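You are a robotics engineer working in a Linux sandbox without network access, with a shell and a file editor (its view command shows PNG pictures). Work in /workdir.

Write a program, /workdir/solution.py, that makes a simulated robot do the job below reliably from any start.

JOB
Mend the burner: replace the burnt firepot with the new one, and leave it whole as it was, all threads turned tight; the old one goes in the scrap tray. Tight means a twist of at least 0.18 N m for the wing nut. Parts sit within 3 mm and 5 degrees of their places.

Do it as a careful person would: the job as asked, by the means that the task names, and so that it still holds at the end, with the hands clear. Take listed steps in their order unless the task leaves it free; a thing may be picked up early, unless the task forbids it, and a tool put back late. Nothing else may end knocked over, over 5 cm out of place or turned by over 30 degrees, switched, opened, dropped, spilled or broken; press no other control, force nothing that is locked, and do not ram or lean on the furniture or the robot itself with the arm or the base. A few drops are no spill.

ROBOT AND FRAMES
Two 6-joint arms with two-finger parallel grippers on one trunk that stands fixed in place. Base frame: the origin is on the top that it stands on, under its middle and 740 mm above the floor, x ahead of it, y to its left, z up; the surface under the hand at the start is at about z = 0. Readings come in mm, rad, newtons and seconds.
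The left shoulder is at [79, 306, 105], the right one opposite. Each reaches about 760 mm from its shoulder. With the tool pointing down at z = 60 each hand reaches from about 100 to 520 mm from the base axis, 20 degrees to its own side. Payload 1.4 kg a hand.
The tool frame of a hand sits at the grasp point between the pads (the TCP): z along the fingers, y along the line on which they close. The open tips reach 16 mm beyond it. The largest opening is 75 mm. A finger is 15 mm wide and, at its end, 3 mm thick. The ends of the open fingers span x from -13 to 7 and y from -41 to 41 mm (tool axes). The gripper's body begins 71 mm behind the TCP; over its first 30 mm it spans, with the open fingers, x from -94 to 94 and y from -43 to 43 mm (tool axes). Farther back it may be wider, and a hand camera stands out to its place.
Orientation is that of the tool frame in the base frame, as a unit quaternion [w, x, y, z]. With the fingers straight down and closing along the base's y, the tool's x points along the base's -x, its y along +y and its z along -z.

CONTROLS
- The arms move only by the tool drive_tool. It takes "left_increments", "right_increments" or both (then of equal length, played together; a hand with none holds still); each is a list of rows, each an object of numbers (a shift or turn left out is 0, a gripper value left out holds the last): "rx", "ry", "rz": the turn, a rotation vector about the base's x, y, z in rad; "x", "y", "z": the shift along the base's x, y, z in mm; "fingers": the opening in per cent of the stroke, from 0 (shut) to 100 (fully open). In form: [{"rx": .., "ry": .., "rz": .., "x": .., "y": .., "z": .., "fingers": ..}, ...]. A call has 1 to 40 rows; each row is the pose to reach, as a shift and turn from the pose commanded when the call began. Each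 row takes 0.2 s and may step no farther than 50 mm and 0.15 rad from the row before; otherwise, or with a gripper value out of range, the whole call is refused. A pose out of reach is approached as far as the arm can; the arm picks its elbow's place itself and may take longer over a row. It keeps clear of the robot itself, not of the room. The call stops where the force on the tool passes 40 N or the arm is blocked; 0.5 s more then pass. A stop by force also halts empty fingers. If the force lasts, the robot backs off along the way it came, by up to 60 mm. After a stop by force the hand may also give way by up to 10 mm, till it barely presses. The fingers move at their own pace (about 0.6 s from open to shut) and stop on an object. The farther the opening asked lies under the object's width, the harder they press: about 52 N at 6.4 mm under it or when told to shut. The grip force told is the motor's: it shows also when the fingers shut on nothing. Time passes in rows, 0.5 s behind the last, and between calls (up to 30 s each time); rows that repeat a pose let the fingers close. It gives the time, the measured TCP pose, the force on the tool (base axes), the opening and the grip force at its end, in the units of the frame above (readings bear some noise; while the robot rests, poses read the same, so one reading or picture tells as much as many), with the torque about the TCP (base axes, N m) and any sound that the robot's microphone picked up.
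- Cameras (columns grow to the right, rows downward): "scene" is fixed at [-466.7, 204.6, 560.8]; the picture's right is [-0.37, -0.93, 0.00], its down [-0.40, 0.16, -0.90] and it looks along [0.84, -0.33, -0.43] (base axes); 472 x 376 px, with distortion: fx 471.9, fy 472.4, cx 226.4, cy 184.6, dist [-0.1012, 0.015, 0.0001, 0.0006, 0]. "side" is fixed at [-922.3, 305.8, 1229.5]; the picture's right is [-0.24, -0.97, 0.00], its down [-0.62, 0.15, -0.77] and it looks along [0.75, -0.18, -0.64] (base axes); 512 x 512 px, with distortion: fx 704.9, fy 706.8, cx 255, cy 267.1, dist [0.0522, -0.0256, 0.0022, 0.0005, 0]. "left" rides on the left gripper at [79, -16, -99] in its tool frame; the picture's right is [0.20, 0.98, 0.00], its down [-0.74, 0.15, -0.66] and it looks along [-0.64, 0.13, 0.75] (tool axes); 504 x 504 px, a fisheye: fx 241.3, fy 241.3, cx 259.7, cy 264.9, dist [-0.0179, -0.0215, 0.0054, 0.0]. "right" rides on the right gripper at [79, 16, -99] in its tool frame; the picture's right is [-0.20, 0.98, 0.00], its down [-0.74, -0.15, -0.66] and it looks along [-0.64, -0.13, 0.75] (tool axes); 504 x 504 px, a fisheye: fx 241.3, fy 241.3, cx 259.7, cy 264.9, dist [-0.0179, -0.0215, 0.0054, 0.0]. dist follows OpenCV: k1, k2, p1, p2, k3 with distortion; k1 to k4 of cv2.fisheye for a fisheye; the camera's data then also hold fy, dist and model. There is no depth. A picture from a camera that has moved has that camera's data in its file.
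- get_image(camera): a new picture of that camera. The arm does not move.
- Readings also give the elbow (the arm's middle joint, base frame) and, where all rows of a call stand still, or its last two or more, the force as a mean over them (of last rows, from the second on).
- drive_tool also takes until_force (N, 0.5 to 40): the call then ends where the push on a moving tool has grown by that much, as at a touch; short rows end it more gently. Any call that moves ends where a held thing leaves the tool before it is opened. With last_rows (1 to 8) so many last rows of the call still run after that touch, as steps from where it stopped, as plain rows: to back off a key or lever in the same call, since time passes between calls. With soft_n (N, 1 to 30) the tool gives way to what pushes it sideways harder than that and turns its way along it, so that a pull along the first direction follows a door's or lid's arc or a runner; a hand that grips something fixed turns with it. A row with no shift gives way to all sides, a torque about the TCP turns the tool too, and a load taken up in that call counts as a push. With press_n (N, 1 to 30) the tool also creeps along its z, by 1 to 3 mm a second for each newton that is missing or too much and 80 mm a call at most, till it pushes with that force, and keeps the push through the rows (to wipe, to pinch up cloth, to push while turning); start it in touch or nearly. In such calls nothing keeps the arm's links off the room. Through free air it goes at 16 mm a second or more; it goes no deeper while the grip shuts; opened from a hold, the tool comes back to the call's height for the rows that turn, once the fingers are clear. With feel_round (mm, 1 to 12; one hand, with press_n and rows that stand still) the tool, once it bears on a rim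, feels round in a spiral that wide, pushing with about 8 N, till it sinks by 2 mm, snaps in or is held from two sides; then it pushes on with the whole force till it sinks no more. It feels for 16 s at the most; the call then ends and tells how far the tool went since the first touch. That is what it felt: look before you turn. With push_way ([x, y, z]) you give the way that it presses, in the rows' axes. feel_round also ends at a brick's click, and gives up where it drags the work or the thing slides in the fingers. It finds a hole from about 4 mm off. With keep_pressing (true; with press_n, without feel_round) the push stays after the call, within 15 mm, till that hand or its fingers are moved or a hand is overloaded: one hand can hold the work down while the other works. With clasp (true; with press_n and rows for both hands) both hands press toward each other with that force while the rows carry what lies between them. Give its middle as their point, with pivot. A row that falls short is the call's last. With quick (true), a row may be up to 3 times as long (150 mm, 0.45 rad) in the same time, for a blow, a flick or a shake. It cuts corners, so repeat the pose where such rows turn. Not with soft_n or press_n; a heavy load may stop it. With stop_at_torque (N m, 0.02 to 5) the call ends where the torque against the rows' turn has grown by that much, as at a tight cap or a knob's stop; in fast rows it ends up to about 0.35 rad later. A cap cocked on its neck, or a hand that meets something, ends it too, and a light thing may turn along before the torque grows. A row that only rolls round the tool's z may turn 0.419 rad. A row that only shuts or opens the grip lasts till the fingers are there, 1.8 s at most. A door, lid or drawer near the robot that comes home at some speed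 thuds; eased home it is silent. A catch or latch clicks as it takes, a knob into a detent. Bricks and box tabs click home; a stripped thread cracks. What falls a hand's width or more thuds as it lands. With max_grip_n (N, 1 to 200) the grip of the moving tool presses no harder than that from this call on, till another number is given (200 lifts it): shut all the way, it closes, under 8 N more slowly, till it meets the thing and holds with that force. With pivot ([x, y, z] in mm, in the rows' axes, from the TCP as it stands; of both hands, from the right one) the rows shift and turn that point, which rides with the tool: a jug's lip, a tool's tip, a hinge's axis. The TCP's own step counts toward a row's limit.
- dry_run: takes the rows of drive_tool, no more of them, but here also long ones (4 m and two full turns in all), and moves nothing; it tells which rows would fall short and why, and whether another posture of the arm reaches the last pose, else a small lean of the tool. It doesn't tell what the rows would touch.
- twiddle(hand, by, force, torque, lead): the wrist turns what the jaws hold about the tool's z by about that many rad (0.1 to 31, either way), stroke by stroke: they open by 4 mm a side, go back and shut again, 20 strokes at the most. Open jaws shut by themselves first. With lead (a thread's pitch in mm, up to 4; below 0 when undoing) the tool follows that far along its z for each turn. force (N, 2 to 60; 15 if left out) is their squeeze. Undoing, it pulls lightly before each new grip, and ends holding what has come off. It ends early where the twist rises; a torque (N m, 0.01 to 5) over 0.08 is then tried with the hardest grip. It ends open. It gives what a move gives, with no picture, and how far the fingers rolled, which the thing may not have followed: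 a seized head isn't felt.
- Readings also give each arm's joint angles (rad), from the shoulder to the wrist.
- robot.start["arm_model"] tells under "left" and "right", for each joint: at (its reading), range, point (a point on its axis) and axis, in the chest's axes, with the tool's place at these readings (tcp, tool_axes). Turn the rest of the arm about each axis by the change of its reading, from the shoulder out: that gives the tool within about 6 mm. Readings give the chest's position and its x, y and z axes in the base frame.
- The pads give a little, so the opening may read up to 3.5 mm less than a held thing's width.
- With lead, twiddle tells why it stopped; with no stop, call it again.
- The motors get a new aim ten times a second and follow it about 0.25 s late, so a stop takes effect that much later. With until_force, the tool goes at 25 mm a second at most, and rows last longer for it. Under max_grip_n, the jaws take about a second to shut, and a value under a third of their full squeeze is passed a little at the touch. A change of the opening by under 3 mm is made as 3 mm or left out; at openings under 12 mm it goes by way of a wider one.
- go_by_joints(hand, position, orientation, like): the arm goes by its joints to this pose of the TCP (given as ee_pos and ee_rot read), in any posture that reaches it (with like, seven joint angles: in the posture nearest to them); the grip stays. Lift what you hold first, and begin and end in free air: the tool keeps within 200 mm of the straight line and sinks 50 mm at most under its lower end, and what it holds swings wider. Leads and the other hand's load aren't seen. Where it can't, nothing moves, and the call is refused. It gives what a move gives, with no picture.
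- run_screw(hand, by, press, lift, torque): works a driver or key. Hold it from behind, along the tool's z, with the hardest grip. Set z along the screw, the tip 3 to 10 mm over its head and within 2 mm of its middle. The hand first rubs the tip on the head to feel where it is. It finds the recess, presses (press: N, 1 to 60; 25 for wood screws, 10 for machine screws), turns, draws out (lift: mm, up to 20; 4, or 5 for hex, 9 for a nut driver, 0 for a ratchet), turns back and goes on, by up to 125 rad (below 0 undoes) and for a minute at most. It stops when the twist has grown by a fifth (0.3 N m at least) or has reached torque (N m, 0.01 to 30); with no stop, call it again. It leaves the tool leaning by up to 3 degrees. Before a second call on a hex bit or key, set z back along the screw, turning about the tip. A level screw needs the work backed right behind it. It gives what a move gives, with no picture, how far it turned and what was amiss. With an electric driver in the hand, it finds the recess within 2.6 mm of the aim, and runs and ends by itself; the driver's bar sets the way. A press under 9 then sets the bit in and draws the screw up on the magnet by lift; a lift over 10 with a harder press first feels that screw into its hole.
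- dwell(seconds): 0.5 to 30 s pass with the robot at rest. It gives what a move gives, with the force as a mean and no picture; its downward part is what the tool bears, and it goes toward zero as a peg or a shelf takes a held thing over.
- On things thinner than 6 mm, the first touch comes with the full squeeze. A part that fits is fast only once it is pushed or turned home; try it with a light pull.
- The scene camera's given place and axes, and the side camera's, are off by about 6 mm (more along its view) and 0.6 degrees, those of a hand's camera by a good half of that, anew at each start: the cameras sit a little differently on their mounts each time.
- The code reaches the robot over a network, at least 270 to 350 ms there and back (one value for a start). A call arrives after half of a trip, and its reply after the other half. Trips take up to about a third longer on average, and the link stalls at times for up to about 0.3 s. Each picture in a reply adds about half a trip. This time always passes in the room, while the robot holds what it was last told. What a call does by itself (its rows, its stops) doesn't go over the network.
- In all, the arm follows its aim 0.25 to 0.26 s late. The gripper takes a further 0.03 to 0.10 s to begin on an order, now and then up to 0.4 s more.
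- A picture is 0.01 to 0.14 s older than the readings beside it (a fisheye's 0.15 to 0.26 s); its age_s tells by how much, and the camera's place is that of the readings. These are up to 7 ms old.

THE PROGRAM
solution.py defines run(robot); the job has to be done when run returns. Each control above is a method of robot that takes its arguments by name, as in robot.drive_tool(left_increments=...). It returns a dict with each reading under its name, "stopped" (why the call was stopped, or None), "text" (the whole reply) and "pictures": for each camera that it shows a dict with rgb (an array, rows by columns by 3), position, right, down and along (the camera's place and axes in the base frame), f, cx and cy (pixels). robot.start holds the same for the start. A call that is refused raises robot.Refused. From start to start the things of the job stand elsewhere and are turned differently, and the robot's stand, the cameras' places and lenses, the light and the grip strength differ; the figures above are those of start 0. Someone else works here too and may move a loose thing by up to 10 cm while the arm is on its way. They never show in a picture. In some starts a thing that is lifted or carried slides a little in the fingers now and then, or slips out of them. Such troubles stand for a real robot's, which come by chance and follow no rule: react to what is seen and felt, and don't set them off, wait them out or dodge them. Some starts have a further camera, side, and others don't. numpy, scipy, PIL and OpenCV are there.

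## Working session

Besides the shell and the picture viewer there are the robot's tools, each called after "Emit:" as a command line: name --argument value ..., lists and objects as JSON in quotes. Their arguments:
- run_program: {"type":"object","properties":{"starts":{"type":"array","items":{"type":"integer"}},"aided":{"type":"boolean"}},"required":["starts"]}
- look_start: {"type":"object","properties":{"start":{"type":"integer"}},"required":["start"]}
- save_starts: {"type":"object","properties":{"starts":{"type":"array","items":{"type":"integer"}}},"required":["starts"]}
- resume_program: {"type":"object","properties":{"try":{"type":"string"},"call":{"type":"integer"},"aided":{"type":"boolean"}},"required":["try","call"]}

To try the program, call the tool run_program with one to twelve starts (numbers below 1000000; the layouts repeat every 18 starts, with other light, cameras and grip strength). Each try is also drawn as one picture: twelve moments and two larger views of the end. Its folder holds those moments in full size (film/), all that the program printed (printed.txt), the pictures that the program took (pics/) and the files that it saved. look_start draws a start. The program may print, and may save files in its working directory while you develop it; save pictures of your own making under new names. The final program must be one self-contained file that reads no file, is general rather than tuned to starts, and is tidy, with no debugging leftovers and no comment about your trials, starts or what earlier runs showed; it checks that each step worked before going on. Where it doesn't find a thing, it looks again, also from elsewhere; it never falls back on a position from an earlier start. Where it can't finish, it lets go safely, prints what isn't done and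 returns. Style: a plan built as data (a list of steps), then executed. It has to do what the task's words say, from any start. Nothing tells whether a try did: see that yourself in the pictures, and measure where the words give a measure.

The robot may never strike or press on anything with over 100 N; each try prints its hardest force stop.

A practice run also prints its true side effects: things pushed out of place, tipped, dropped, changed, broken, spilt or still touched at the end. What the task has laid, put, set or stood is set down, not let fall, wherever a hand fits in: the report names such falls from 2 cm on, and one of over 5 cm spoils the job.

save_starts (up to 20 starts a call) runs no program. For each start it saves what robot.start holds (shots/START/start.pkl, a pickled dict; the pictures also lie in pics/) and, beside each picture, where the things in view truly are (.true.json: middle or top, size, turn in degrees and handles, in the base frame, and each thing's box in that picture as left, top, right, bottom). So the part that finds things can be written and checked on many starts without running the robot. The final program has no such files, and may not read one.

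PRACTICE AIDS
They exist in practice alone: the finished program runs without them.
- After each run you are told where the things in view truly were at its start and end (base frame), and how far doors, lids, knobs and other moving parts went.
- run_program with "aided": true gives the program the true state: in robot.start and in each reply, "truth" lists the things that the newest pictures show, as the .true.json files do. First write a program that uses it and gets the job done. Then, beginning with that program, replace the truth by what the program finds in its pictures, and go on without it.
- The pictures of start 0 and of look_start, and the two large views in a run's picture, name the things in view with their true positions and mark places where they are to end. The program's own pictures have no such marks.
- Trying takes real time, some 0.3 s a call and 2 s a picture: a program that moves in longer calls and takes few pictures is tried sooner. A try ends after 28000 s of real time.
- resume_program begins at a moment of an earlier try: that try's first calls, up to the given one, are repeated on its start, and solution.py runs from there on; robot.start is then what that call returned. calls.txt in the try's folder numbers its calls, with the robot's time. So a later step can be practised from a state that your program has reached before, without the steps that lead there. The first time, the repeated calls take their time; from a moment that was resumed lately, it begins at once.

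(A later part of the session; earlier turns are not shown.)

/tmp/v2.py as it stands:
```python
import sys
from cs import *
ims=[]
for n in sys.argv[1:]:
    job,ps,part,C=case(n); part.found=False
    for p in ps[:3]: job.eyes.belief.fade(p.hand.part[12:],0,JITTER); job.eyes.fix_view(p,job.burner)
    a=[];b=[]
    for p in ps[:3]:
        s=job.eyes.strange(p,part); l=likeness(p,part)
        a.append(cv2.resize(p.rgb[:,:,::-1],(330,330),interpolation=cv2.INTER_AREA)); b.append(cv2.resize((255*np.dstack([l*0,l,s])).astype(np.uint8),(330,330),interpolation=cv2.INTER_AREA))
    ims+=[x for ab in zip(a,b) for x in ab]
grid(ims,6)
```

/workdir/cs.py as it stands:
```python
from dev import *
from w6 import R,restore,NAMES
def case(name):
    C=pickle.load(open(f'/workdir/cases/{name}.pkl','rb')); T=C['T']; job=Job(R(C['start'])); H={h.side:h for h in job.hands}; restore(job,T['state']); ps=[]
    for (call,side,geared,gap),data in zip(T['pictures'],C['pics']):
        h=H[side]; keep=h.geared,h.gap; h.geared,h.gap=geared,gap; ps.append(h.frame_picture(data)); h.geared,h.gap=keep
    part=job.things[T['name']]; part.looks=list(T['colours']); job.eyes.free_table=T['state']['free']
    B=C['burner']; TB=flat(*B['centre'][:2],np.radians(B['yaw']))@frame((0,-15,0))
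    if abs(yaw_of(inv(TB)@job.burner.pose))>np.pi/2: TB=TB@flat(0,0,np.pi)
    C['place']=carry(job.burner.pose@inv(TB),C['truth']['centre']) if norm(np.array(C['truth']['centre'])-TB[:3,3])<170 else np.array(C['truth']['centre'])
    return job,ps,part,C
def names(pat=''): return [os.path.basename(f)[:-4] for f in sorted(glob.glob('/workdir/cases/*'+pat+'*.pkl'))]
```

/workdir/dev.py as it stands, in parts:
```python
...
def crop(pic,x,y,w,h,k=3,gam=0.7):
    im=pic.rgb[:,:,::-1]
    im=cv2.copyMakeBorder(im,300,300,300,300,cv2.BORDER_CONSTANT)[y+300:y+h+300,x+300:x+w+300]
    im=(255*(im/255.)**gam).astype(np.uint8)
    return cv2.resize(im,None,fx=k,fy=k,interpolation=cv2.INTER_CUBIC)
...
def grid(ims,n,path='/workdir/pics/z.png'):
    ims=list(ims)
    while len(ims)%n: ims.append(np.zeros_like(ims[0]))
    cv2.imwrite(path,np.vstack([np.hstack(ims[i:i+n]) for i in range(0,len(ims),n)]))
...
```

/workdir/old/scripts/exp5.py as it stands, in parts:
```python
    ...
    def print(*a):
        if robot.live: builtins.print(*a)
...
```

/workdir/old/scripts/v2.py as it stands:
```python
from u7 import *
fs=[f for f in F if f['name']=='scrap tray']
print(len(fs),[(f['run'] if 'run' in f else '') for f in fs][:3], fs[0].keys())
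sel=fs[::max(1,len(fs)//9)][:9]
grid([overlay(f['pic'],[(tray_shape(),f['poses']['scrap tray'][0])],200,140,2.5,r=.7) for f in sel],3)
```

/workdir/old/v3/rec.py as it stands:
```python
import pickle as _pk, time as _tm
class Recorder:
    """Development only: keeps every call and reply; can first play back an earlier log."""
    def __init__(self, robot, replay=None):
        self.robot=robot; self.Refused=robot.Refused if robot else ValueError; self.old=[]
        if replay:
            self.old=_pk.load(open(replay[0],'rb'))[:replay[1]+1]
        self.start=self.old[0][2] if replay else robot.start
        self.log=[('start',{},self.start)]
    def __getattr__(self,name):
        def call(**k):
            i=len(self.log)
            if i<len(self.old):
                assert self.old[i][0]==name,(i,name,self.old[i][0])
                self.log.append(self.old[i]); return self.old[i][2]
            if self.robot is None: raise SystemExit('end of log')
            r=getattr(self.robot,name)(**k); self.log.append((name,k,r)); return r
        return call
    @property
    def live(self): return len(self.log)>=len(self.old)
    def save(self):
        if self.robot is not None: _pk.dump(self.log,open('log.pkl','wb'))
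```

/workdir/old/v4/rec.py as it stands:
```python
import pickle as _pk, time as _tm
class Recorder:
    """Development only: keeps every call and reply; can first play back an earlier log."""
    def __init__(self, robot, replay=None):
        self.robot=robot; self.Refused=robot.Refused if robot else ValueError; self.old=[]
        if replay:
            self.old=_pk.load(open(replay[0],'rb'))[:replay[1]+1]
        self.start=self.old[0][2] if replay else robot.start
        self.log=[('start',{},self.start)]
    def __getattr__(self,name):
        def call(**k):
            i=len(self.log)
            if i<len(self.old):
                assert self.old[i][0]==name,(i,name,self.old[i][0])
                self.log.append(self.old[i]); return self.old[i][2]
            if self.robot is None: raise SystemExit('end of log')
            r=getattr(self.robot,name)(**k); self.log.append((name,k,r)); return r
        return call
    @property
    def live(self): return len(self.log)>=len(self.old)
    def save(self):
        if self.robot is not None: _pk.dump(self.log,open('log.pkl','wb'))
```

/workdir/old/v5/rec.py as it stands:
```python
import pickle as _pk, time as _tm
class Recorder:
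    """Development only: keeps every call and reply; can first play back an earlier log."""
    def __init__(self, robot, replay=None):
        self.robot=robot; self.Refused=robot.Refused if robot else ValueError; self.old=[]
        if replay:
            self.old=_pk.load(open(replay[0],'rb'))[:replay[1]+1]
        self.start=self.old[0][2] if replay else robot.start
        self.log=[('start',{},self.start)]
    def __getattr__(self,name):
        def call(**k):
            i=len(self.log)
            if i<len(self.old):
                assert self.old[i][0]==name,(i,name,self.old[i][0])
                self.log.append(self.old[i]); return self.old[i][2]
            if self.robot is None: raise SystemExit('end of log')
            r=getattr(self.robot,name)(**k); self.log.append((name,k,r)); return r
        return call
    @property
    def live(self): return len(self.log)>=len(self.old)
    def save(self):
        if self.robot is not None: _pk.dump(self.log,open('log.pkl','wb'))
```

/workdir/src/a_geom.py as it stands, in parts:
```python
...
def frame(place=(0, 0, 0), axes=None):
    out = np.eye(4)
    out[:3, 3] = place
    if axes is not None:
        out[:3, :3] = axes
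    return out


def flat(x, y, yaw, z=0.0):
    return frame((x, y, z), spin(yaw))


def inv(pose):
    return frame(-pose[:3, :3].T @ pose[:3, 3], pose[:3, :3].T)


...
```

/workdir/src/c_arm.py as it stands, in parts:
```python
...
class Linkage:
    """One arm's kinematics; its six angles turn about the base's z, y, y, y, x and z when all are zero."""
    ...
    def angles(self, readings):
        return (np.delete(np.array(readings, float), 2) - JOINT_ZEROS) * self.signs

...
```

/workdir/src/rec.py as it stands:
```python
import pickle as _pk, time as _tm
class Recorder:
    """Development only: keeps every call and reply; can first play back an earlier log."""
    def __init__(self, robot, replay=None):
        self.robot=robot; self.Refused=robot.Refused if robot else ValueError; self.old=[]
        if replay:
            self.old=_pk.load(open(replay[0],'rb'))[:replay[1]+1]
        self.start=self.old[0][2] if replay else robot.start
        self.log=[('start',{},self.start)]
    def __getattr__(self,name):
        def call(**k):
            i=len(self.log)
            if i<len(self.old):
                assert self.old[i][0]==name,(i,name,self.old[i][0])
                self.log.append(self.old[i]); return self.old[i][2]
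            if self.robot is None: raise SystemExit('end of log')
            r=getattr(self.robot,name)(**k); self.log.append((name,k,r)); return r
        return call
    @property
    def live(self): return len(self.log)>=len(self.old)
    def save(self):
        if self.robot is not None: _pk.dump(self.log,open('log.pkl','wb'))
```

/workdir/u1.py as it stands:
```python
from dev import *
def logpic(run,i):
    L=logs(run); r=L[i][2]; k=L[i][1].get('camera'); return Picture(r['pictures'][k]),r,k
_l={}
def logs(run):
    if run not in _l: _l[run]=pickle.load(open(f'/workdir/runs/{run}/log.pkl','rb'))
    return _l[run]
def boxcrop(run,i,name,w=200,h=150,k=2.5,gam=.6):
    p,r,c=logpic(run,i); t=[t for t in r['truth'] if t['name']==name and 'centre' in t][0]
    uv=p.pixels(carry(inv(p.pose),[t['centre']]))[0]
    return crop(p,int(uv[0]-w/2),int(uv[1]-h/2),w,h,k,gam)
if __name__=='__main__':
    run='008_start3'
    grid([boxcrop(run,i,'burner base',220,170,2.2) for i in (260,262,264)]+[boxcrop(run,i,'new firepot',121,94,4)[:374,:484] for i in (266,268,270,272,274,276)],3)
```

View /workdir/pics/z.png

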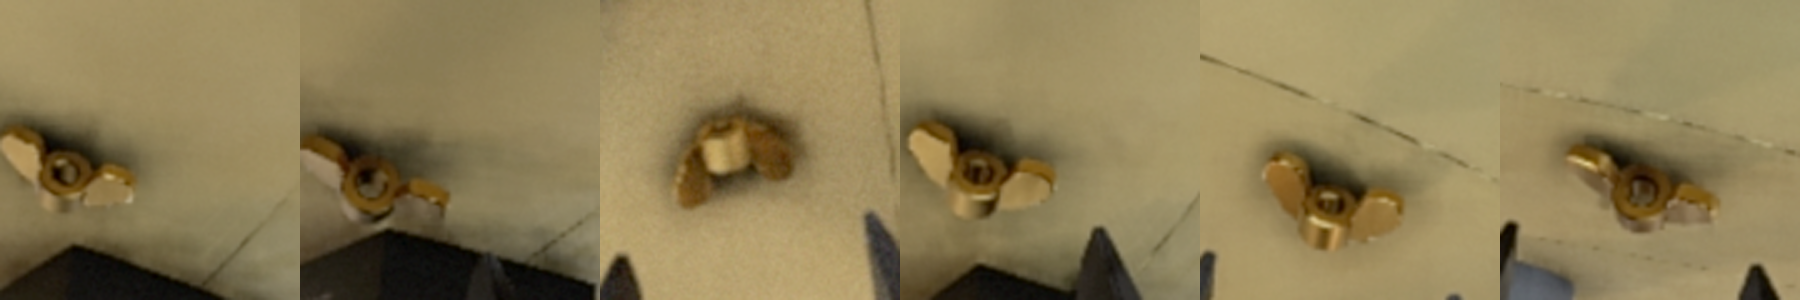

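```bash
cd /workdir && sed -n '/fit_in new pot/,/fit_in bar/p' runs/015_start46/notes.txt | grep 'TESTDROP\|track_down\|!!\|seated\|taken\|lower' | cut -c1-100 | awk '{printf "%s | ",$0; if(NR%2==0) print ""}'; echo; sed -n '/^358 /,/^365 /p' runs/015_start46/notes.txt | cut -c1-150; cat > /tmp/a.py <<'EOF'
from w6 import *
L=logs('015_start46')
def T(t): return flat(*t['centre'][:2],np.radians(t['yaw']),t['centre'][2])
for i in range(358,470):
    r=L[i][2]; tt={t['name']:t for t in r.get('truth',[]) if 'centre' in t}
    if L[i][0]=='get_image' and 'new firepot' in tt and 'burner base' in tt:
        B=T(tt['burner base'])@frame((0,-15,0)); o=inv(B)@T(tt['new firepot']); print(i,np.round(o[:3,3]+[0,0,48-52],1),tt['new firepot']['yaw'],tt['new firepot']['tilt'],end=' ; ')
ims=[crop(logpic('015_start46',i)[0],130,120,270,250,2.4) for i in (362,365,373)]
grid(ims,3)
EOF
./py /tmp/a.py
```

```text
343 753     taken left gap 53.8 lean 0  | 364 781  lower 25.0 F[2 -0 9]  | 
365 781  seated False [-0.6 -1.4 24.6 0.2 0.1]  | 372 789  lower 24.9 F[4 1 9]  | 
373 789  seated False [-0.4 -1.3 24.7 0.2 0.3]  | 382 799  lower 24.6 F[-0 1 8]  | 
383 799  seated False [1.0 -0.5 24.5 0.4 0.3]  | 389 806  lower 24.2 F[1 -2 7]  | 
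390 806  seated False [-0.5 -1.0 24.5 0.2 0.2]  | 408 825  lower 24.4 F[1 -3 10]  | 
409 825  seated False [0.4 1.4 24.6 0.0 0.3]  | 415 832  lower 24.0 F[2 1 7]  | 
416 832  seated False [-0.9 -1.2 24.5 0.0 0.4]  | 422 840  lower 24.0 F[1 2 9]  | 
423 840  seated False [1.5 0.3 24.3 -0.0 0.2]  | 430 848  lower 24.6 F[1 -3 9]  | 
431 848  seated False [-1.7 0.1 24.8 -0.1 0.1]  | 432 850  !! Trouble("the new pot won't go in") | 
455 876  lower 0.8 F[1 0 5]  | 456 876  seated True [-1.1 -0.2 0.7 0.1 0.2]  | 
460 881  seated True [-1.3 -0.1 0.7 0.1 0.2]  | 
358 774   see new pot OK ex0.74/174/c0 d [0.1 0.0 -0.0 0.0 -0.1 0.0] loc [0.3 0.2 53.0 -0.4 0.2 -0.2] err [20 -5 2 -1] tilt0 
358 774   see burner OK ex0.82/133/c0 d [0.6 0.4 -0.1 -0.0 0.1 -0.2] at [275.9 321.1 1.8 -91.7 0.2] err [20 -4 1 -2] tilt0 
361 778   reach miss 0.4 [-0.2 -0.3 -0.0] F[3 -1 -3] 
362 778   see new pot OK ex0.74/174/c0 d [-0.1 0.0 0.0 0.0 0.1 0.0] loc [0.4 0.2 53.0 -0.4 0.2 -0.2] err [20 -5 2 -2] tilt0 
362 778   see burner OK ex0.81/131/c1 d [1.0 -0.4 -0.4 -0.2 -0.1 -0.1] at [276.0 320.8 1.6 -91.7 0.3] err [20 -4 1 -2] tilt0 
364 781  lower 25.0 F[2 -0 9] 
365 781  see new pot OK ex0.78/172/c0 d [-0.0 0.0 0.0 0.0 -0.0 0.0] loc [0.4 0.2 53.0 -0.4 0.2 -0.2] err [21 -5 3 -2] tilt0 
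358 [-2.  1. 33.] 90.0 0 ; 362 [-1.  0. 32.] 90.0 0 ; 365 [-1. -1. 24.] 90.0 0 ; 370 [ 0.  1. 31.] 89.0 0 ; 373 [-1. -1. 24.] 90.0 0 ; 377 [ 0.  2. 31.] 89.0 0 ; 380 [ 0.  1. 31.] 90.0 0 ; 383 [ 1.  0. 24.] 90.0 0 ; 387 [-2.  1. 31.] 89.0 1 ; 390 [-1.  0. 24.] 90.0 0 ; 396 [-2.  2. 32.] 90.0 0 ; 400 [ 0.  3. 32.] 90.0 0 ; 404 [-1.  1. 31.] 90.0 0 ; 406 [ 0.  2. 32.] 90.0 0 ; 409 [ 0.  2. 24.] 90.0 0 ; 413 [-1. -1. 31.] 89.0 1 ; 416 [-1. -1. 24.] 90.0 0 ; 420 [ 2.  1. 32.] 90.0 0 ; 423 [ 1.  1. 24.] 90.0 0 ; 428 [-3.  1. 31.] 90.0 0 ; 431 [-2.  1. 24.] 90.0 0 ; 436 [ 0.  1. 78.] 90.0 2 ; 439 [ 0.  0. 43.] 90.0 0 ; 441 [-2.  1. 31.] 90.0 0 ; 444 [-1.  0. 32.] 89.0 0 ; 449 [ 0.  1. 30.] 89.0 1 ; 456 [-1.  0.  0.] 90.0 0 ; 460 [-1.  0.  0.] 90.0 0 ; 464 [-1.  0.  0.] 90.0 0 ; 467 [-1.  0.  0.] 90.0 0 ; 
```

View /workdir/pics/z.png

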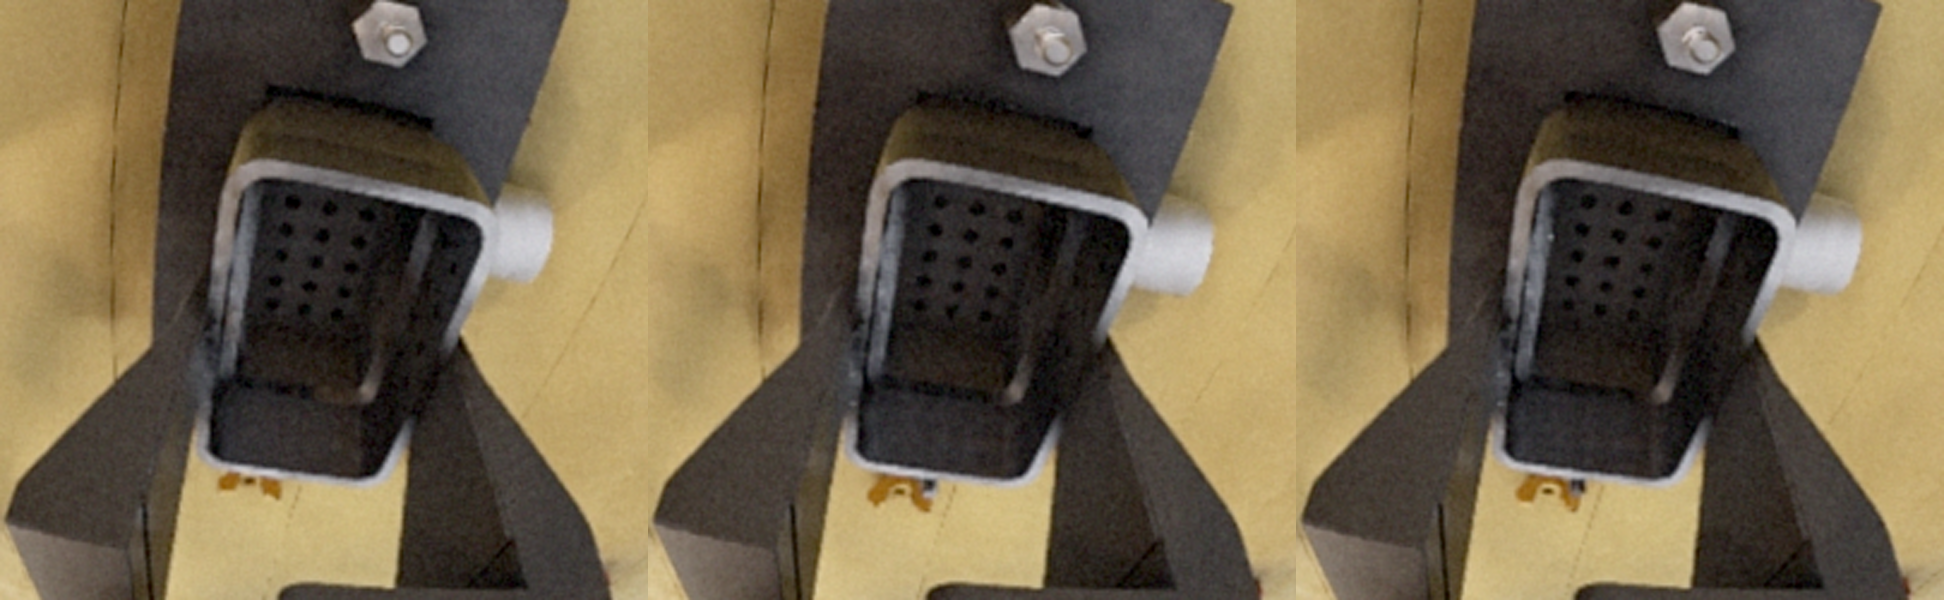

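```bash
cd /workdir && cat > /tmp/a.py <<'EOF'
from w6 import *
L=logs('015_start46'); K=Linkage(L[0][2],'left')
for i in list(range(361,367))+list(range(371,373))+list(range(448,457)):
    n,k,r=L[i]
    if n!='drive_tool': continue
    rows=k['left_increments']; w=rows[-1]
    print(i,len(rows),np.round([w['x'],w['y'],w['z']],1),'pos',r['left_ee_pos'],'F',r['left_force'],'tq',r['left_ft_torque'],K.angles(r['left_joint angles']),r['stopped'])
EOF
./py /tmp/a.py; grep -h -A1 " lower " runs/01[345]_start*/notes.txt | grep "seated" | awk '{print $4}' | sort | uniq -c;  grep -H "seated False" runs/01[345]_start*/notes.txt | grep -v 015_start46 | cut -c6-120 | sed 's/notes.txt//'
```

```text
361 1 [ 2.8 -0.2  5.1] pos [252.8, 337.4, 109.3] F [3.4, -0.9, -2.6] tq [0.0, 0.08, 0.02] [-0.08 -0.21  0.52 -0.23  0.06 -1.36] None
363 2 [ -1.1  -2.8 -14.8] pos [252.1, 336.6, 102.2] F [0.8, 0.1, 3.5] tq [-0.29, 0.12, -0.02] [-0.09 -0.21  0.55 -0.26  0.06 -1.36] None
364 2 [ 0.1 -0.7 -6.8] pos [252.2, 336.5, 102.0] F [2.2, -0.1, 9.1] tq [-0.47, 0.18, 0.06] [-0.09 -0.2   0.55 -0.26  0.06 -1.36] None
366 2 [ 1.5  0.4 26.3] pos [250.3, 336.5, 111.6] F [-0.5, 1.6, -4.9] tq [0.02, 0.01, 0.0] [-0.09 -0.21  0.51 -0.21  0.06 -1.36] None
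371 2 [ -2.4   0.5 -13.6] pos [251.9, 337.0, 102.4] F [0.5, -0.7, 1.7] tq [0.07, 0.07, 0.0] [-0.08 -0.2   0.54 -0.26  0.06 -1.36] None
372 2 [ 0.9 -2.  -7. ] pos [252.4, 336.1, 102.0] F [3.6, 1.3, 8.6] tq [-0.41, 0.23, 0.05] [-0.09 -0.2   0.54 -0.26  0.06 -1.36] None
448 1 [ 2.   2.8 -1.7] pos [253.9, 336.8, 108.6] F [-0.7, -1.5, -3.2] tq [0.01, 0.1, 0.08] [-0.08 -0.19  0.51 -0.22  0.05 -1.38] None
450 2 [-1.3 -1.3 -4.5] pos [252.2, 336.8, 102.8] F [2.9, -0.8, -1.3] tq [0.02, 0.08, -0.01] [-0.08 -0.21  0.54 -0.25  0.05 -1.37] None
451 2 [  0.2   0.8 -11.1] pos [252.4, 337.4, 93.9] F [0.1, -1.7, -0.4] tq [0.03, 0.11, 0.03] [-0.08 -0.2   0.57 -0.29  0.05 -1.38] None
452 2 [-0.7 -0.7 -6.8] pos [252.1, 337.4, 88.0] F [-0.3, -0.9, -2.0] tq [0.01, 0.07, -0.02] [-0.08 -0.19  0.59 -0.31  0.05 -1.37] None
453 2 [ 0.1 -0.4 -7. ] pos [252.0, 336.8, 81.3] F [0.0, -0.2, -0.3] tq [0.03, 0.05, -0.04] [-0.08 -0.18  0.61 -0.34  0.05 -1.37] None
454 2 [ 0.7 -0.4 -2.3] pos [252.2, 336.3, 78.9] F [1.0, -0.1, 0.5] tq [0.03, -0.05, 0.0] [-0.08 -0.18  0.62 -0.35  0.05 -1.37] None
455 2 [-0.4 -0.2 -5.6] pos [253.0, 337.3, 78.4] F [0.6, 0.0, 5.0] tq [-0.43, -0.21, -0.04] [-0.08 -0.18  0.62 -0.35  0.06 -1.37] None
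014_start2/:364 707  seated False [-1.7 -0.0 24.1 -0.1 0.7] 
014_start43/:456 974  seated False [1.6 -1.6 25.0 -0.2 0.8] 
014_start43/:463 982  seated False [1.0 -1.4 25.1 -0.2 0.8] 
014_start43/:469 989  seated False [1.5 0.5 24.8 0.1 0.6] 
015_start11/:238 547  seated False [1.0 0.3 24.8 179.8 0.5] 
015_start11/:245 555  seated False [-0.0 1.2 25.0 179.7 0.9] 
015_start38/:302 686  seated False [1.0 -0.2 23.3 -0.1 0.6] 
015_start43/:315 765  seated False [1.0 -1.0 25.0 0.0 0.8] 
015_start43/:323 774  seated False [0.8 -1.0 24.7 -0.1 0.8] 
015_start43/:330 782  seated False [1.5 -0.4 24.9 -0.1 0.7] 
015_start57/:252 598  seated False [-0.4 1.4 24.5 -0.1 0.6] 
```

```bash
cd /workdir && cat /tmp/r1; for i in $(seq 50); do grep -q start59 /tmp/r1 && break; sleep 10; done; ./py mkset.py 015_start42 015_start59 && ./py /tmp/v2.py 015_start42_00 015_start59_02
```

```text
start42 0 new pot 200 [ 324. -201.   76.] 156 64
start42 1 new pot 420 [ 324. -201.   76.] 156 64
start42 2 new pot 70 [ 324. -201.   76.] 156 64
start59 0 bar 200 [ 395. -134.   92.] -33 0
start59 1 bar 70 [ 395. -134.   92.] -33 0
start59 2 bar 200 [ 394. -134.   92.] -33 0
start59 3 bar 70 [ 394. -134.   92.] -33 0
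start59 4 old pot 200 [ 518. -281.   42.] 47 21
start59 5 old pot 70 [ 518. -281.   42.] 47 21
```

```bash
cd /workdir; ls; wc -l src/*.py; cat build.sh; ps aux | grep -c replay
```

```text
build.sh
cases
cs.py
dev.py
fake.py
fake2.py
mkset.py
old
pics
postures.pkl
py
replay.py
runs
shots
show_truth.py
solution.py
src
start0
tcase.py
true7.pkl
true8.pkl
u1.py
u7.py
w1.py
w5.py
w6.py
   253 src/a_geom.py
   136 src/b_fit.py
    90 src/c_arm.py
    88 src/d_models.py
   291 src/e_hand.py
   285 src/f_room.py
   405 src/g_sight.py
   690 src/h_job.py
    43 src/i_plan.py
    22 src/rec.py
   100 src/z_dev.py
  2403 total
#!/bin/bash
# usage: build.sh final | build.sh dev [run n] | build.sh to FILE
cd /workdir
core() { first=1; for f in src/[a-i]_*.py; do [ $first ] || { echo; echo; }; first=; cat $f; done; }
if [ "$1" = final ]; then core > solution.py; exit; fi
if [ -n "$2" ]; then R="REPLAY=('/workdir/runs/$2/log.pkl',$3)"; else R="REPLAY=None"; fi
(core; cat src/rec.py; echo "$R"; echo "DROPS=${DROPS:-None}"; cat src/z_dev.py) > solution.py
2
```

```bash
cd /workdir; cat src/a_geom.py src/b_*.py
```

```text
import itertools
from collections import namedtuple

import cv2
import numpy as np
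from scipy import ndimage
from scipy.linalg import block_diag
from scipy.spatial import ConvexHull
from scipy.spatial.transform import Rotation

# ---------------------------------------------------------------- frames

UP = np.array([0.0, 0.0, 1.0])
DOWN = np.diag([-1.0, 1.0, -1.0])


def turn(vector):
    return cv2.Rodrigues(np.array(vector, float))[0]


def turn_of(matrix):
    return Rotation.from_matrix(matrix[:3, :3]).as_rotvec()


def spin(angle):
    c, s = np.cos(angle), np.sin(angle)
    return np.array([[c, -s, 0], [s, c, 0], [0, 0, 1.0]])


def frame(place=(0, 0, 0), axes=None):
    out = np.eye(4)
    out[:3, 3] = place
    if axes is not None:
        out[:3, :3] = axes
    return out


def flat(x, y, yaw, z=0.0):
    return frame((x, y, z), spin(yaw))


def inv(pose):
    return frame(-pose[:3, :3].T @ pose[:3, 3], pose[:3, :3].T)


def raised(pose, height):
    return frame((0, 0, height)) @ pose


def withdrawn(tool, distance):
    """A tool's pose drawn back, as nearly upward as the planes of its fingers allow."""
    across = tool[:3, 1]
    return frame(distance * unit(UP - across * across[2])) @ tool


def carry(pose, points):
    return np.asarray(points, float) @ pose[:3, :3].T + pose[:3, 3]


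def yaw_of(pose):
    return np.arctan2(pose[1, 0], pose[0, 0])


def wrap(angle, period=2 * np.pi):
    return (angle + period / 2) % period - period / 2


def first(items):
    return items[0]


def norm(vector):
    return float(np.linalg.norm(vector))


def unit(vectors):
    vectors = np.asarray(vectors, float)
    return vectors / np.maximum(np.linalg.norm(vectors, axis=-1, keepdims=True), 1e-9)


def nudged(pose, step):
    """The pose shifted by step[:3] and turned by step[3:], both in its own axes."""
    return pose @ frame(step[:3], turn(step[3:]))


def apart(pose, other):
    """The step that leads from pose to other, in the axes of pose."""
    step = inv(pose) @ other
    return np.r_[step[:3, 3], turn_of(step)]


def between(pose, other, share):
    return nudged(pose, apart(pose, other) * share)


def tilt_of(pose):
    return np.arccos(np.clip(pose[2, 2], -1, 1))


# ---------------------------------------------------------------- pictures

class Picture:
    """One picture with its lens; pose is the camera's frame as the robot tells it."""

    def __init__(self, data):
        self.rgb = np.ascontiguousarray(data["rgb"], np.uint8)
        axes = np.array([data["right"], data["down"], data["along"]], float).T
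        self.pose = frame(data["position"], Rotation.from_matrix(axes).as_matrix())
        self.focal = np.array([data["f"], data.get("fy", data["f"])], float)
        self.middle = np.array([data["cx"], data["cy"]], float)
        self.dist = np.r_[np.array(data.get("dist", []), float), np.zeros(5)][:5]
        self.fisheye = data.get("model") == "fisheye"
        self.height, self.width = self.rgb.shape[:2]
        self.light = cv2.GaussianBlur((self.rgb.astype(np.float32) / 255) ** 1.4, (0, 0), 0.6)
        self.tone = 255 * np.sqrt(self.light + 0.002)

    def pixels(self, points):
        """Pixels of points given in the camera's frame."""
        x, y, z = np.moveaxis(np.asarray(points, float), -1, 0)
        k = self.dist
        if self.fisheye:
            r = np.maximum(np.hypot(x, y), 1e-9)
            a = np.minimum(np.arctan2(r, z), 2.0)
            s = a * (1 + a ** 2 * (k[0] + a ** 2 * (k[1] + a ** 2 * (k[2] + a ** 2 * k[3])))) / r
            u, v = x * s, y * s
        else:
            z = np.maximum(z, 0.6 * np.hypot(x, y) + 1e-6)
            x, y = x / z, y / z
            q = x * x + y * y
            s = 1 + q * (k[0] + q * (k[1] + q * k[4]))
            u = x * s + 2 * k[2] * x * y + k[3] * (q + 2 * x * x)
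            v = y * s + 2 * k[3] * x * y + k[2] * (q + 2 * y * y)
        return np.stack([u, v], -1) * self.focal + self.middle

    def rays(self, pixels):
        """Unit rays, in the camera's frame, through these pixels."""
        want = (np.asarray(pixels, float) - self.middle) / self.focal
        guess = want.copy()
        for _ in range(8):
            a = np.maximum(np.linalg.norm(guess, axis=-1, keepdims=True), 1e-9)
            if self.fisheye:
                ray = np.concatenate([guess / a * np.sin(a), np.cos(a)], -1)
            else:
                ray = unit(np.concatenate([guess, np.ones_like(a)], -1))
            guess += want - (self.pixels(ray) - self.middle) / self.focal
        return ray

    def inside(self, pixels, margin=3):
        u, v = np.moveaxis(pixels, -1, 0)
        ok = (u > margin) & (v > margin) & (u < self.width - 1 - margin) & (v < self.height - 1 - margin)
        if self.fisheye:
            ok &= np.linalg.norm(pixels - self.middle, axis=-1) < 1.05 * self.focal[0] - margin
        return ok


def sample(image, pixels):
    """Interpolated values of an image at an array of pixels."""
    spots = np.ascontiguousarray(pixels, np.float32).reshape(-1, 2)
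    count = len(spots)
    spots = np.concatenate([spots, np.zeros((-count % 512 + 512 * (count == 0), 2), np.float32)])
    values = cv2.remap(image, spots.reshape(-1, 512, 2), None, cv2.INTER_LINEAR, borderMode=cv2.BORDER_REPLICATE)
    return values.reshape(len(spots), -1)[:count].reshape(pixels.shape[:-1] + image.shape[2:])


# ---------------------------------------------------------------- shapes

class Shape:
    """Convex solids that hide things, and points along the edges that show in a picture."""

    def __init__(self, gap=3.0):
        self.gap = gap
        self.solids = []
        self.corners = []
        self.edges = np.zeros((0, 13))

    def edge(self, a, b, faces=None, ends=0.0):
        """An edge from a to b; with the normals of its two faces it shows only as an outline."""
        a, b = np.array(a, float), np.array(b, float)
        length = norm(b - a)
        count = max(1, int(round(length / self.gap)))
        points = a + np.outer((np.arange(count) + 0.5) / count, b - a)
        rest = np.r_[(b - a) / length, np.zeros(6) if faces is None else np.ravel(faces), length / count]
        self.edges = np.vstack([self.edges, np.c_[points, np.tile(rest, (count, 1))]])

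    def loop(self, points):
        for a, b in zip(points, np.roll(points, -1, 0)):
            self.edge(a, b)

    def solid(self, points, drawn=True, sharp=0.9):
        hull = ConvexHull(np.array(points, float))
        planes = hull.equations
        self.solids.append(planes[np.unique(np.round(planes, 4), axis=0, return_index=True)[1]])
        self.corners.append(hull.points[hull.vertices])
        for i, neighbours in enumerate(hull.neighbors if drawn else []):
            for k, j in enumerate(neighbours):
                bend = np.arccos(np.clip(planes[i, :3] @ planes[j, :3], -1, 1))
                if j > i and bend > 0.02:
                    a, b = hull.points[np.delete(hull.simplices[i], k)]
                    self.edge(a, b, None if bend > sharp else planes[[i, j], :3])
        return self

    def add(self, other, pose=np.eye(4), drawn=True):
        axes = pose[:3, :3]
        for planes, corners in zip(other.solids, other.corners):
            normals = planes[:, :3] @ axes.T
            self.solids.append(np.c_[normals, planes[:, 3] - normals @ pose[:3, 3]])
            self.corners.append(carry(pose, corners))
        if drawn:
            e = other.edges
            moved = [carry(pose, e[:, :3])] + [e[:, i:i + 3] @ axes.T for i in (3, 6, 9)] + [e[:, 12:]]
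            self.edges = np.vstack([self.edges, np.hstack(moved)])
        return self

    def hides(self, eye, points, grow=-0.15):
        """Which of the points lie in or behind the solids, grown by so many mm, as seen from the eye."""
        rays = np.asarray(points - eye, np.float32).T
        hidden = np.zeros(len(points), bool)
        for planes in self.solids:
            start = (planes[:, :3] @ eye + planes[:, 3] - grow).astype(np.float32)
            slope = planes[:, :3].astype(np.float32) @ rays + np.float32(1e-12)
            at = -start[:, None] / slope
            hidden |= np.where(slope < 0, at, 0).max(0).clip(0) < np.where(slope > 0, at, 1).min(0).clip(None, 1)
        return hidden

    def showing(self, eye):
        """The edge points that can be seen from the eye, given in the shape's frame."""
        e = self.edges
        view = e[:, :3] - eye
        e = e[(view * e[:, 6:9]).sum(1) * (view * e[:, 9:12]).sum(1) <= 0]
        return e[~self.hides(eye, e[:, :3])]


def ring(length, width, radius, z, steps=4):
    """A rectangle with round corners, about the z axis."""
    points = []
    for k, (sx, sy) in enumerate([(1, 1), (-1, 1), (-1, -1), (1, -1)]):
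        for a in (k + np.linspace(0, 1, steps + 1 if radius else 1)) * np.pi / 2:
            points.append([sx * (length / 2 - radius) + radius * np.cos(a),
                           sy * (width / 2 - radius) + radius * np.sin(a), z])
    return np.array(points)


def disc(radius, z, steps=16):
    a = np.arange(steps) * 2 * np.pi / steps
    return np.c_[radius * np.cos(a), radius * np.sin(a), np.full(steps, z)]


def block(length, width, low, high, radius=0):
    return np.vstack([ring(length, width, radius, low), ring(length, width, radius, high)])


def rod(radius, low, high, steps=16):
    return np.vstack([disc(radius, low, steps), disc(radius, high, steps)])
# ---------------------------------------------------------------- fitting shapes to pictures

def doubt(shift, tilt, about=(0, 0, 0)):
    """Covariance of a pose step: shifts in mm, and turns in degrees about a point."""
    shift = np.broadcast_to(shift, 3)
    tilt = np.radians(np.broadcast_to(tilt, 3))
    ways = [np.r_[a * s, 0, 0, 0] for a, s in zip(np.eye(3), shift)]
    ways += [np.r_[np.cross(about, a), a] * t for a, t in zip(np.eye(3), tilt)]
    return np.array(ways).T @ np.array(ways) + np.diag([1e-4] * 3 + [1e-9] * 3)


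def unhidden(points, screens):
    """Which points of the camera's frame no screen hides; a screen is a shape, its pose and a margin."""
    keep = np.ones(len(points), bool)
    for screen, place, grow in screens:
        back = inv(place)
        keep[keep] = ~screen.hides(back[:3, 3], carry(back, points[keep]), grow)
    return keep


def edges_in_view(picture, shape, pose, screens):
    """The edge points of a shape that show at this pose in the camera's frame."""
    edges = shape.showing(inv(pose)[:3, 3])
    edges = edges[picture.inside(picture.pixels(carry(pose, edges[:, :3])))]
    return edges[unhidden(carry(pose, edges[:, :3]), screens)]


def outline(picture, edges, pose):
    """The pixels of edge points, the edges' normals there, and a weight for the length that each stands for."""
    pixels = picture.pixels(carry(pose, edges[:, :3]))
    along = picture.pixels(carry(pose, edges[:, :3] + edges[:, 3:6] * edges[:, 12:])) - pixels
    return pixels, unit(along)[:, ::-1] * [1, -1], np.minimum(np.linalg.norm(along, axis=1), 6) / 4


def edge_profiles(picture, pixels, normals, offsets):
    """How sharply the colour changes along each normal, and the factor that turns this into contrast."""
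    spots = pixels[:, None] + normals[:, None] * offsets[None, :, None]
    across, along = normals[:, None] * 0.6, normals[:, None, ::-1] * [0.9, -0.9]
    ahead, behind = (sum(sample(picture.light, spots + side * across + k * along) for k in (-1, 0, 1)) / 3
                     for side in (1, -1))
    return np.linalg.norm(ahead - behind, axis=-1), 106 / np.sqrt((ahead + behind).mean(-1) / 2 + 0.002)


def edge_maps(picture):
    """For eight directions, how likely an edge across that direction is at each pixel."""
    if not hasattr(picture, "maps"):
        gx, gy = (cv2.Sobel(picture.tone, cv2.CV_32F, i, 1 - i, scale=0.125) for i in (1, 0))
        whole = np.sqrt((gx ** 2 + gy ** 2).sum(-1)) + 1e-3
        picture.maps = []
        for a in np.arange(8) * np.pi / 8:
            part = np.linalg.norm(gx * np.cos(a) + gy * np.sin(a), axis=-1)
            likely = (part / whole) ** 6 * part ** 2 / (part ** 2 + 60)
            picture.maps.append(cv2.GaussianBlur(likely.astype(np.float32), (0, 0), 1.2))
    return picture.maps


def best_shifts(picture, pixels, normals, weights, reach, count):
    """The shifts of an outline, in pixels, at which it lies best on the picture's edges, each with its merit."""
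    maps = [np.pad(m, reach) for m in edge_maps(picture)]
    total = np.zeros((2 * reach + 1,) * 2, np.float32)
    ways = np.round(np.arctan2(normals[:, 1], normals[:, 0]) * 8 / np.pi).astype(int) % 8
    for (u, v), way, weight in zip(np.round(pixels).astype(int), ways, weights):
        total += weight * maps[way][v:v + 2 * reach + 1, u:u + 2 * reach + 1]
    rows, columns = np.nonzero(total == cv2.dilate(total, np.ones((5, 5))))
    order = np.argsort(-total[rows, columns])[:count]
    return zip(np.c_[columns[order], rows[order]] - reach, total[rows, columns][order] - 0.12 * weights.sum())


def slopes(picture, pose, points):
    """Change of the points' pixels with a step of the pose."""
    base = picture.pixels(carry(pose, points))
    sizes = [0.05] * 3 + [0.0005] * 3
    return np.stack([(picture.pixels(carry(nudged(pose, s * w), points)) - base) / s
                     for s, w in zip(sizes, np.eye(6))], -1)


def nearest_edges(picture, pixels, normals, spread):
    """Offset of the likeliest edge along each normal, and the trust in it."""
    offsets = np.arange(-2.5 * spread - 1, 2.5 * spread + 1.01, 0.5)
    p, gain = edge_profiles(picture, pixels, normals, offsets)
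    left, mid, right = p[:, :-2], p[:, 1:-1], p[:, 2:]
    at = offsets[1:-1] + 0.25 * (left - right) / np.minimum(left - 2 * mid + right, -1e-9)
    peak = (mid >= left) & (mid > right)
    power = (mid * gain[:, 1:-1]) ** 2
    likely = np.where(peak, power / (power + 50) * np.exp(-0.5 * (np.where(peak, at, 0) / spread) ** 2), 0)
    total = likely.sum(1)
    return (likely * np.where(peak, at, 0)).sum(1) / (total + 1e-9), likely.max(1)


class Fit:
    """A shape's pose in the camera's frame, with the share and number of its edge points that match."""

    def __init__(self, pose, share=0.0, count=0.0, cost=0.0, cover=None):
        self.pose, self.share, self.count, self.cost, self.cover = pose, share, count, cost, cover
        self.colour = 1.0
        self.merit = count - 0.25 * count / max(share, 0.01) - 0.5 * cost


def settle(picture, shape, pose, guess, cover, screens=()):
    """Draw a shape's edges on to the nearest ones in the picture; guess and cover are the prior."""
    stiff = np.linalg.inv(cover)
    for spreads in ((3, 2, 2, 1.4), (1.4, 1, 1, 0.7, 0.7)):
        edges = edges_in_view(picture, shape, pose, screens)
        if len(edges) < 8:
            return Fit(pose)
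        for spread in spreads:
            pixels, normals, weights = outline(picture, edges, pose)
            offsets, trust = nearest_edges(picture, pixels, normals, spread)
            rows = np.einsum("ni,nij->nj", normals, slopes(picture, pose, edges[:, :3]))
            heft = weights * trust / (trust + 0.15) / spread ** 2
            known = rows.T @ (rows * heft[:, None]) + stiff
            pose = nudged(pose, np.linalg.solve(known, rows.T @ (heft * offsets) - stiff @ apart(guess, pose)))
    pixels, normals, weights = outline(picture, edges, pose)
    count = weights @ nearest_edges(picture, pixels, normals, 0.8)[1]
    off = apart(guess, pose)
    return Fit(pose, count / weights.sum(), count, off @ stiff @ off, np.linalg.inv(known))


def likely_fits(picture, shape, guesses, cover, screens, reach, tries):
    """Fits of a shape whose picture may lie up to reach pixels from where one of the guesses puts it."""
    starts = []
    for guess in guesses:
        edges = edges_in_view(picture, shape, guess, screens)
        if len(edges) < 8:
            continue
        rows = slopes(picture, guess, edges[:, :3]).reshape(-1, 6) * 2 / np.sqrt(len(edges))
        gain = np.linalg.solve(rows.T @ rows + np.linalg.inv(cover), rows.T * 2 / np.sqrt(len(edges)))
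        for shift, merit in best_shifts(picture, *outline(picture, edges, guess), reach, 2):
            starts.append((merit, nudged(guess, gain @ np.tile(shift, len(edges))), guess))
    starts.sort(key=lambda start: -start[0])
    return [settle(picture, shape, pose, guess, cover, screens) for _, pose, guess in starts[:tries]]


def locate(picture, shape, guesses, cover, screens=(), reach=12, tries=3):
    fits = likely_fits(picture, shape, guesses, cover, screens, reach, tries)
    return max(fits, key=lambda fit: fit.merit, default=Fit(np.eye(4)))
```

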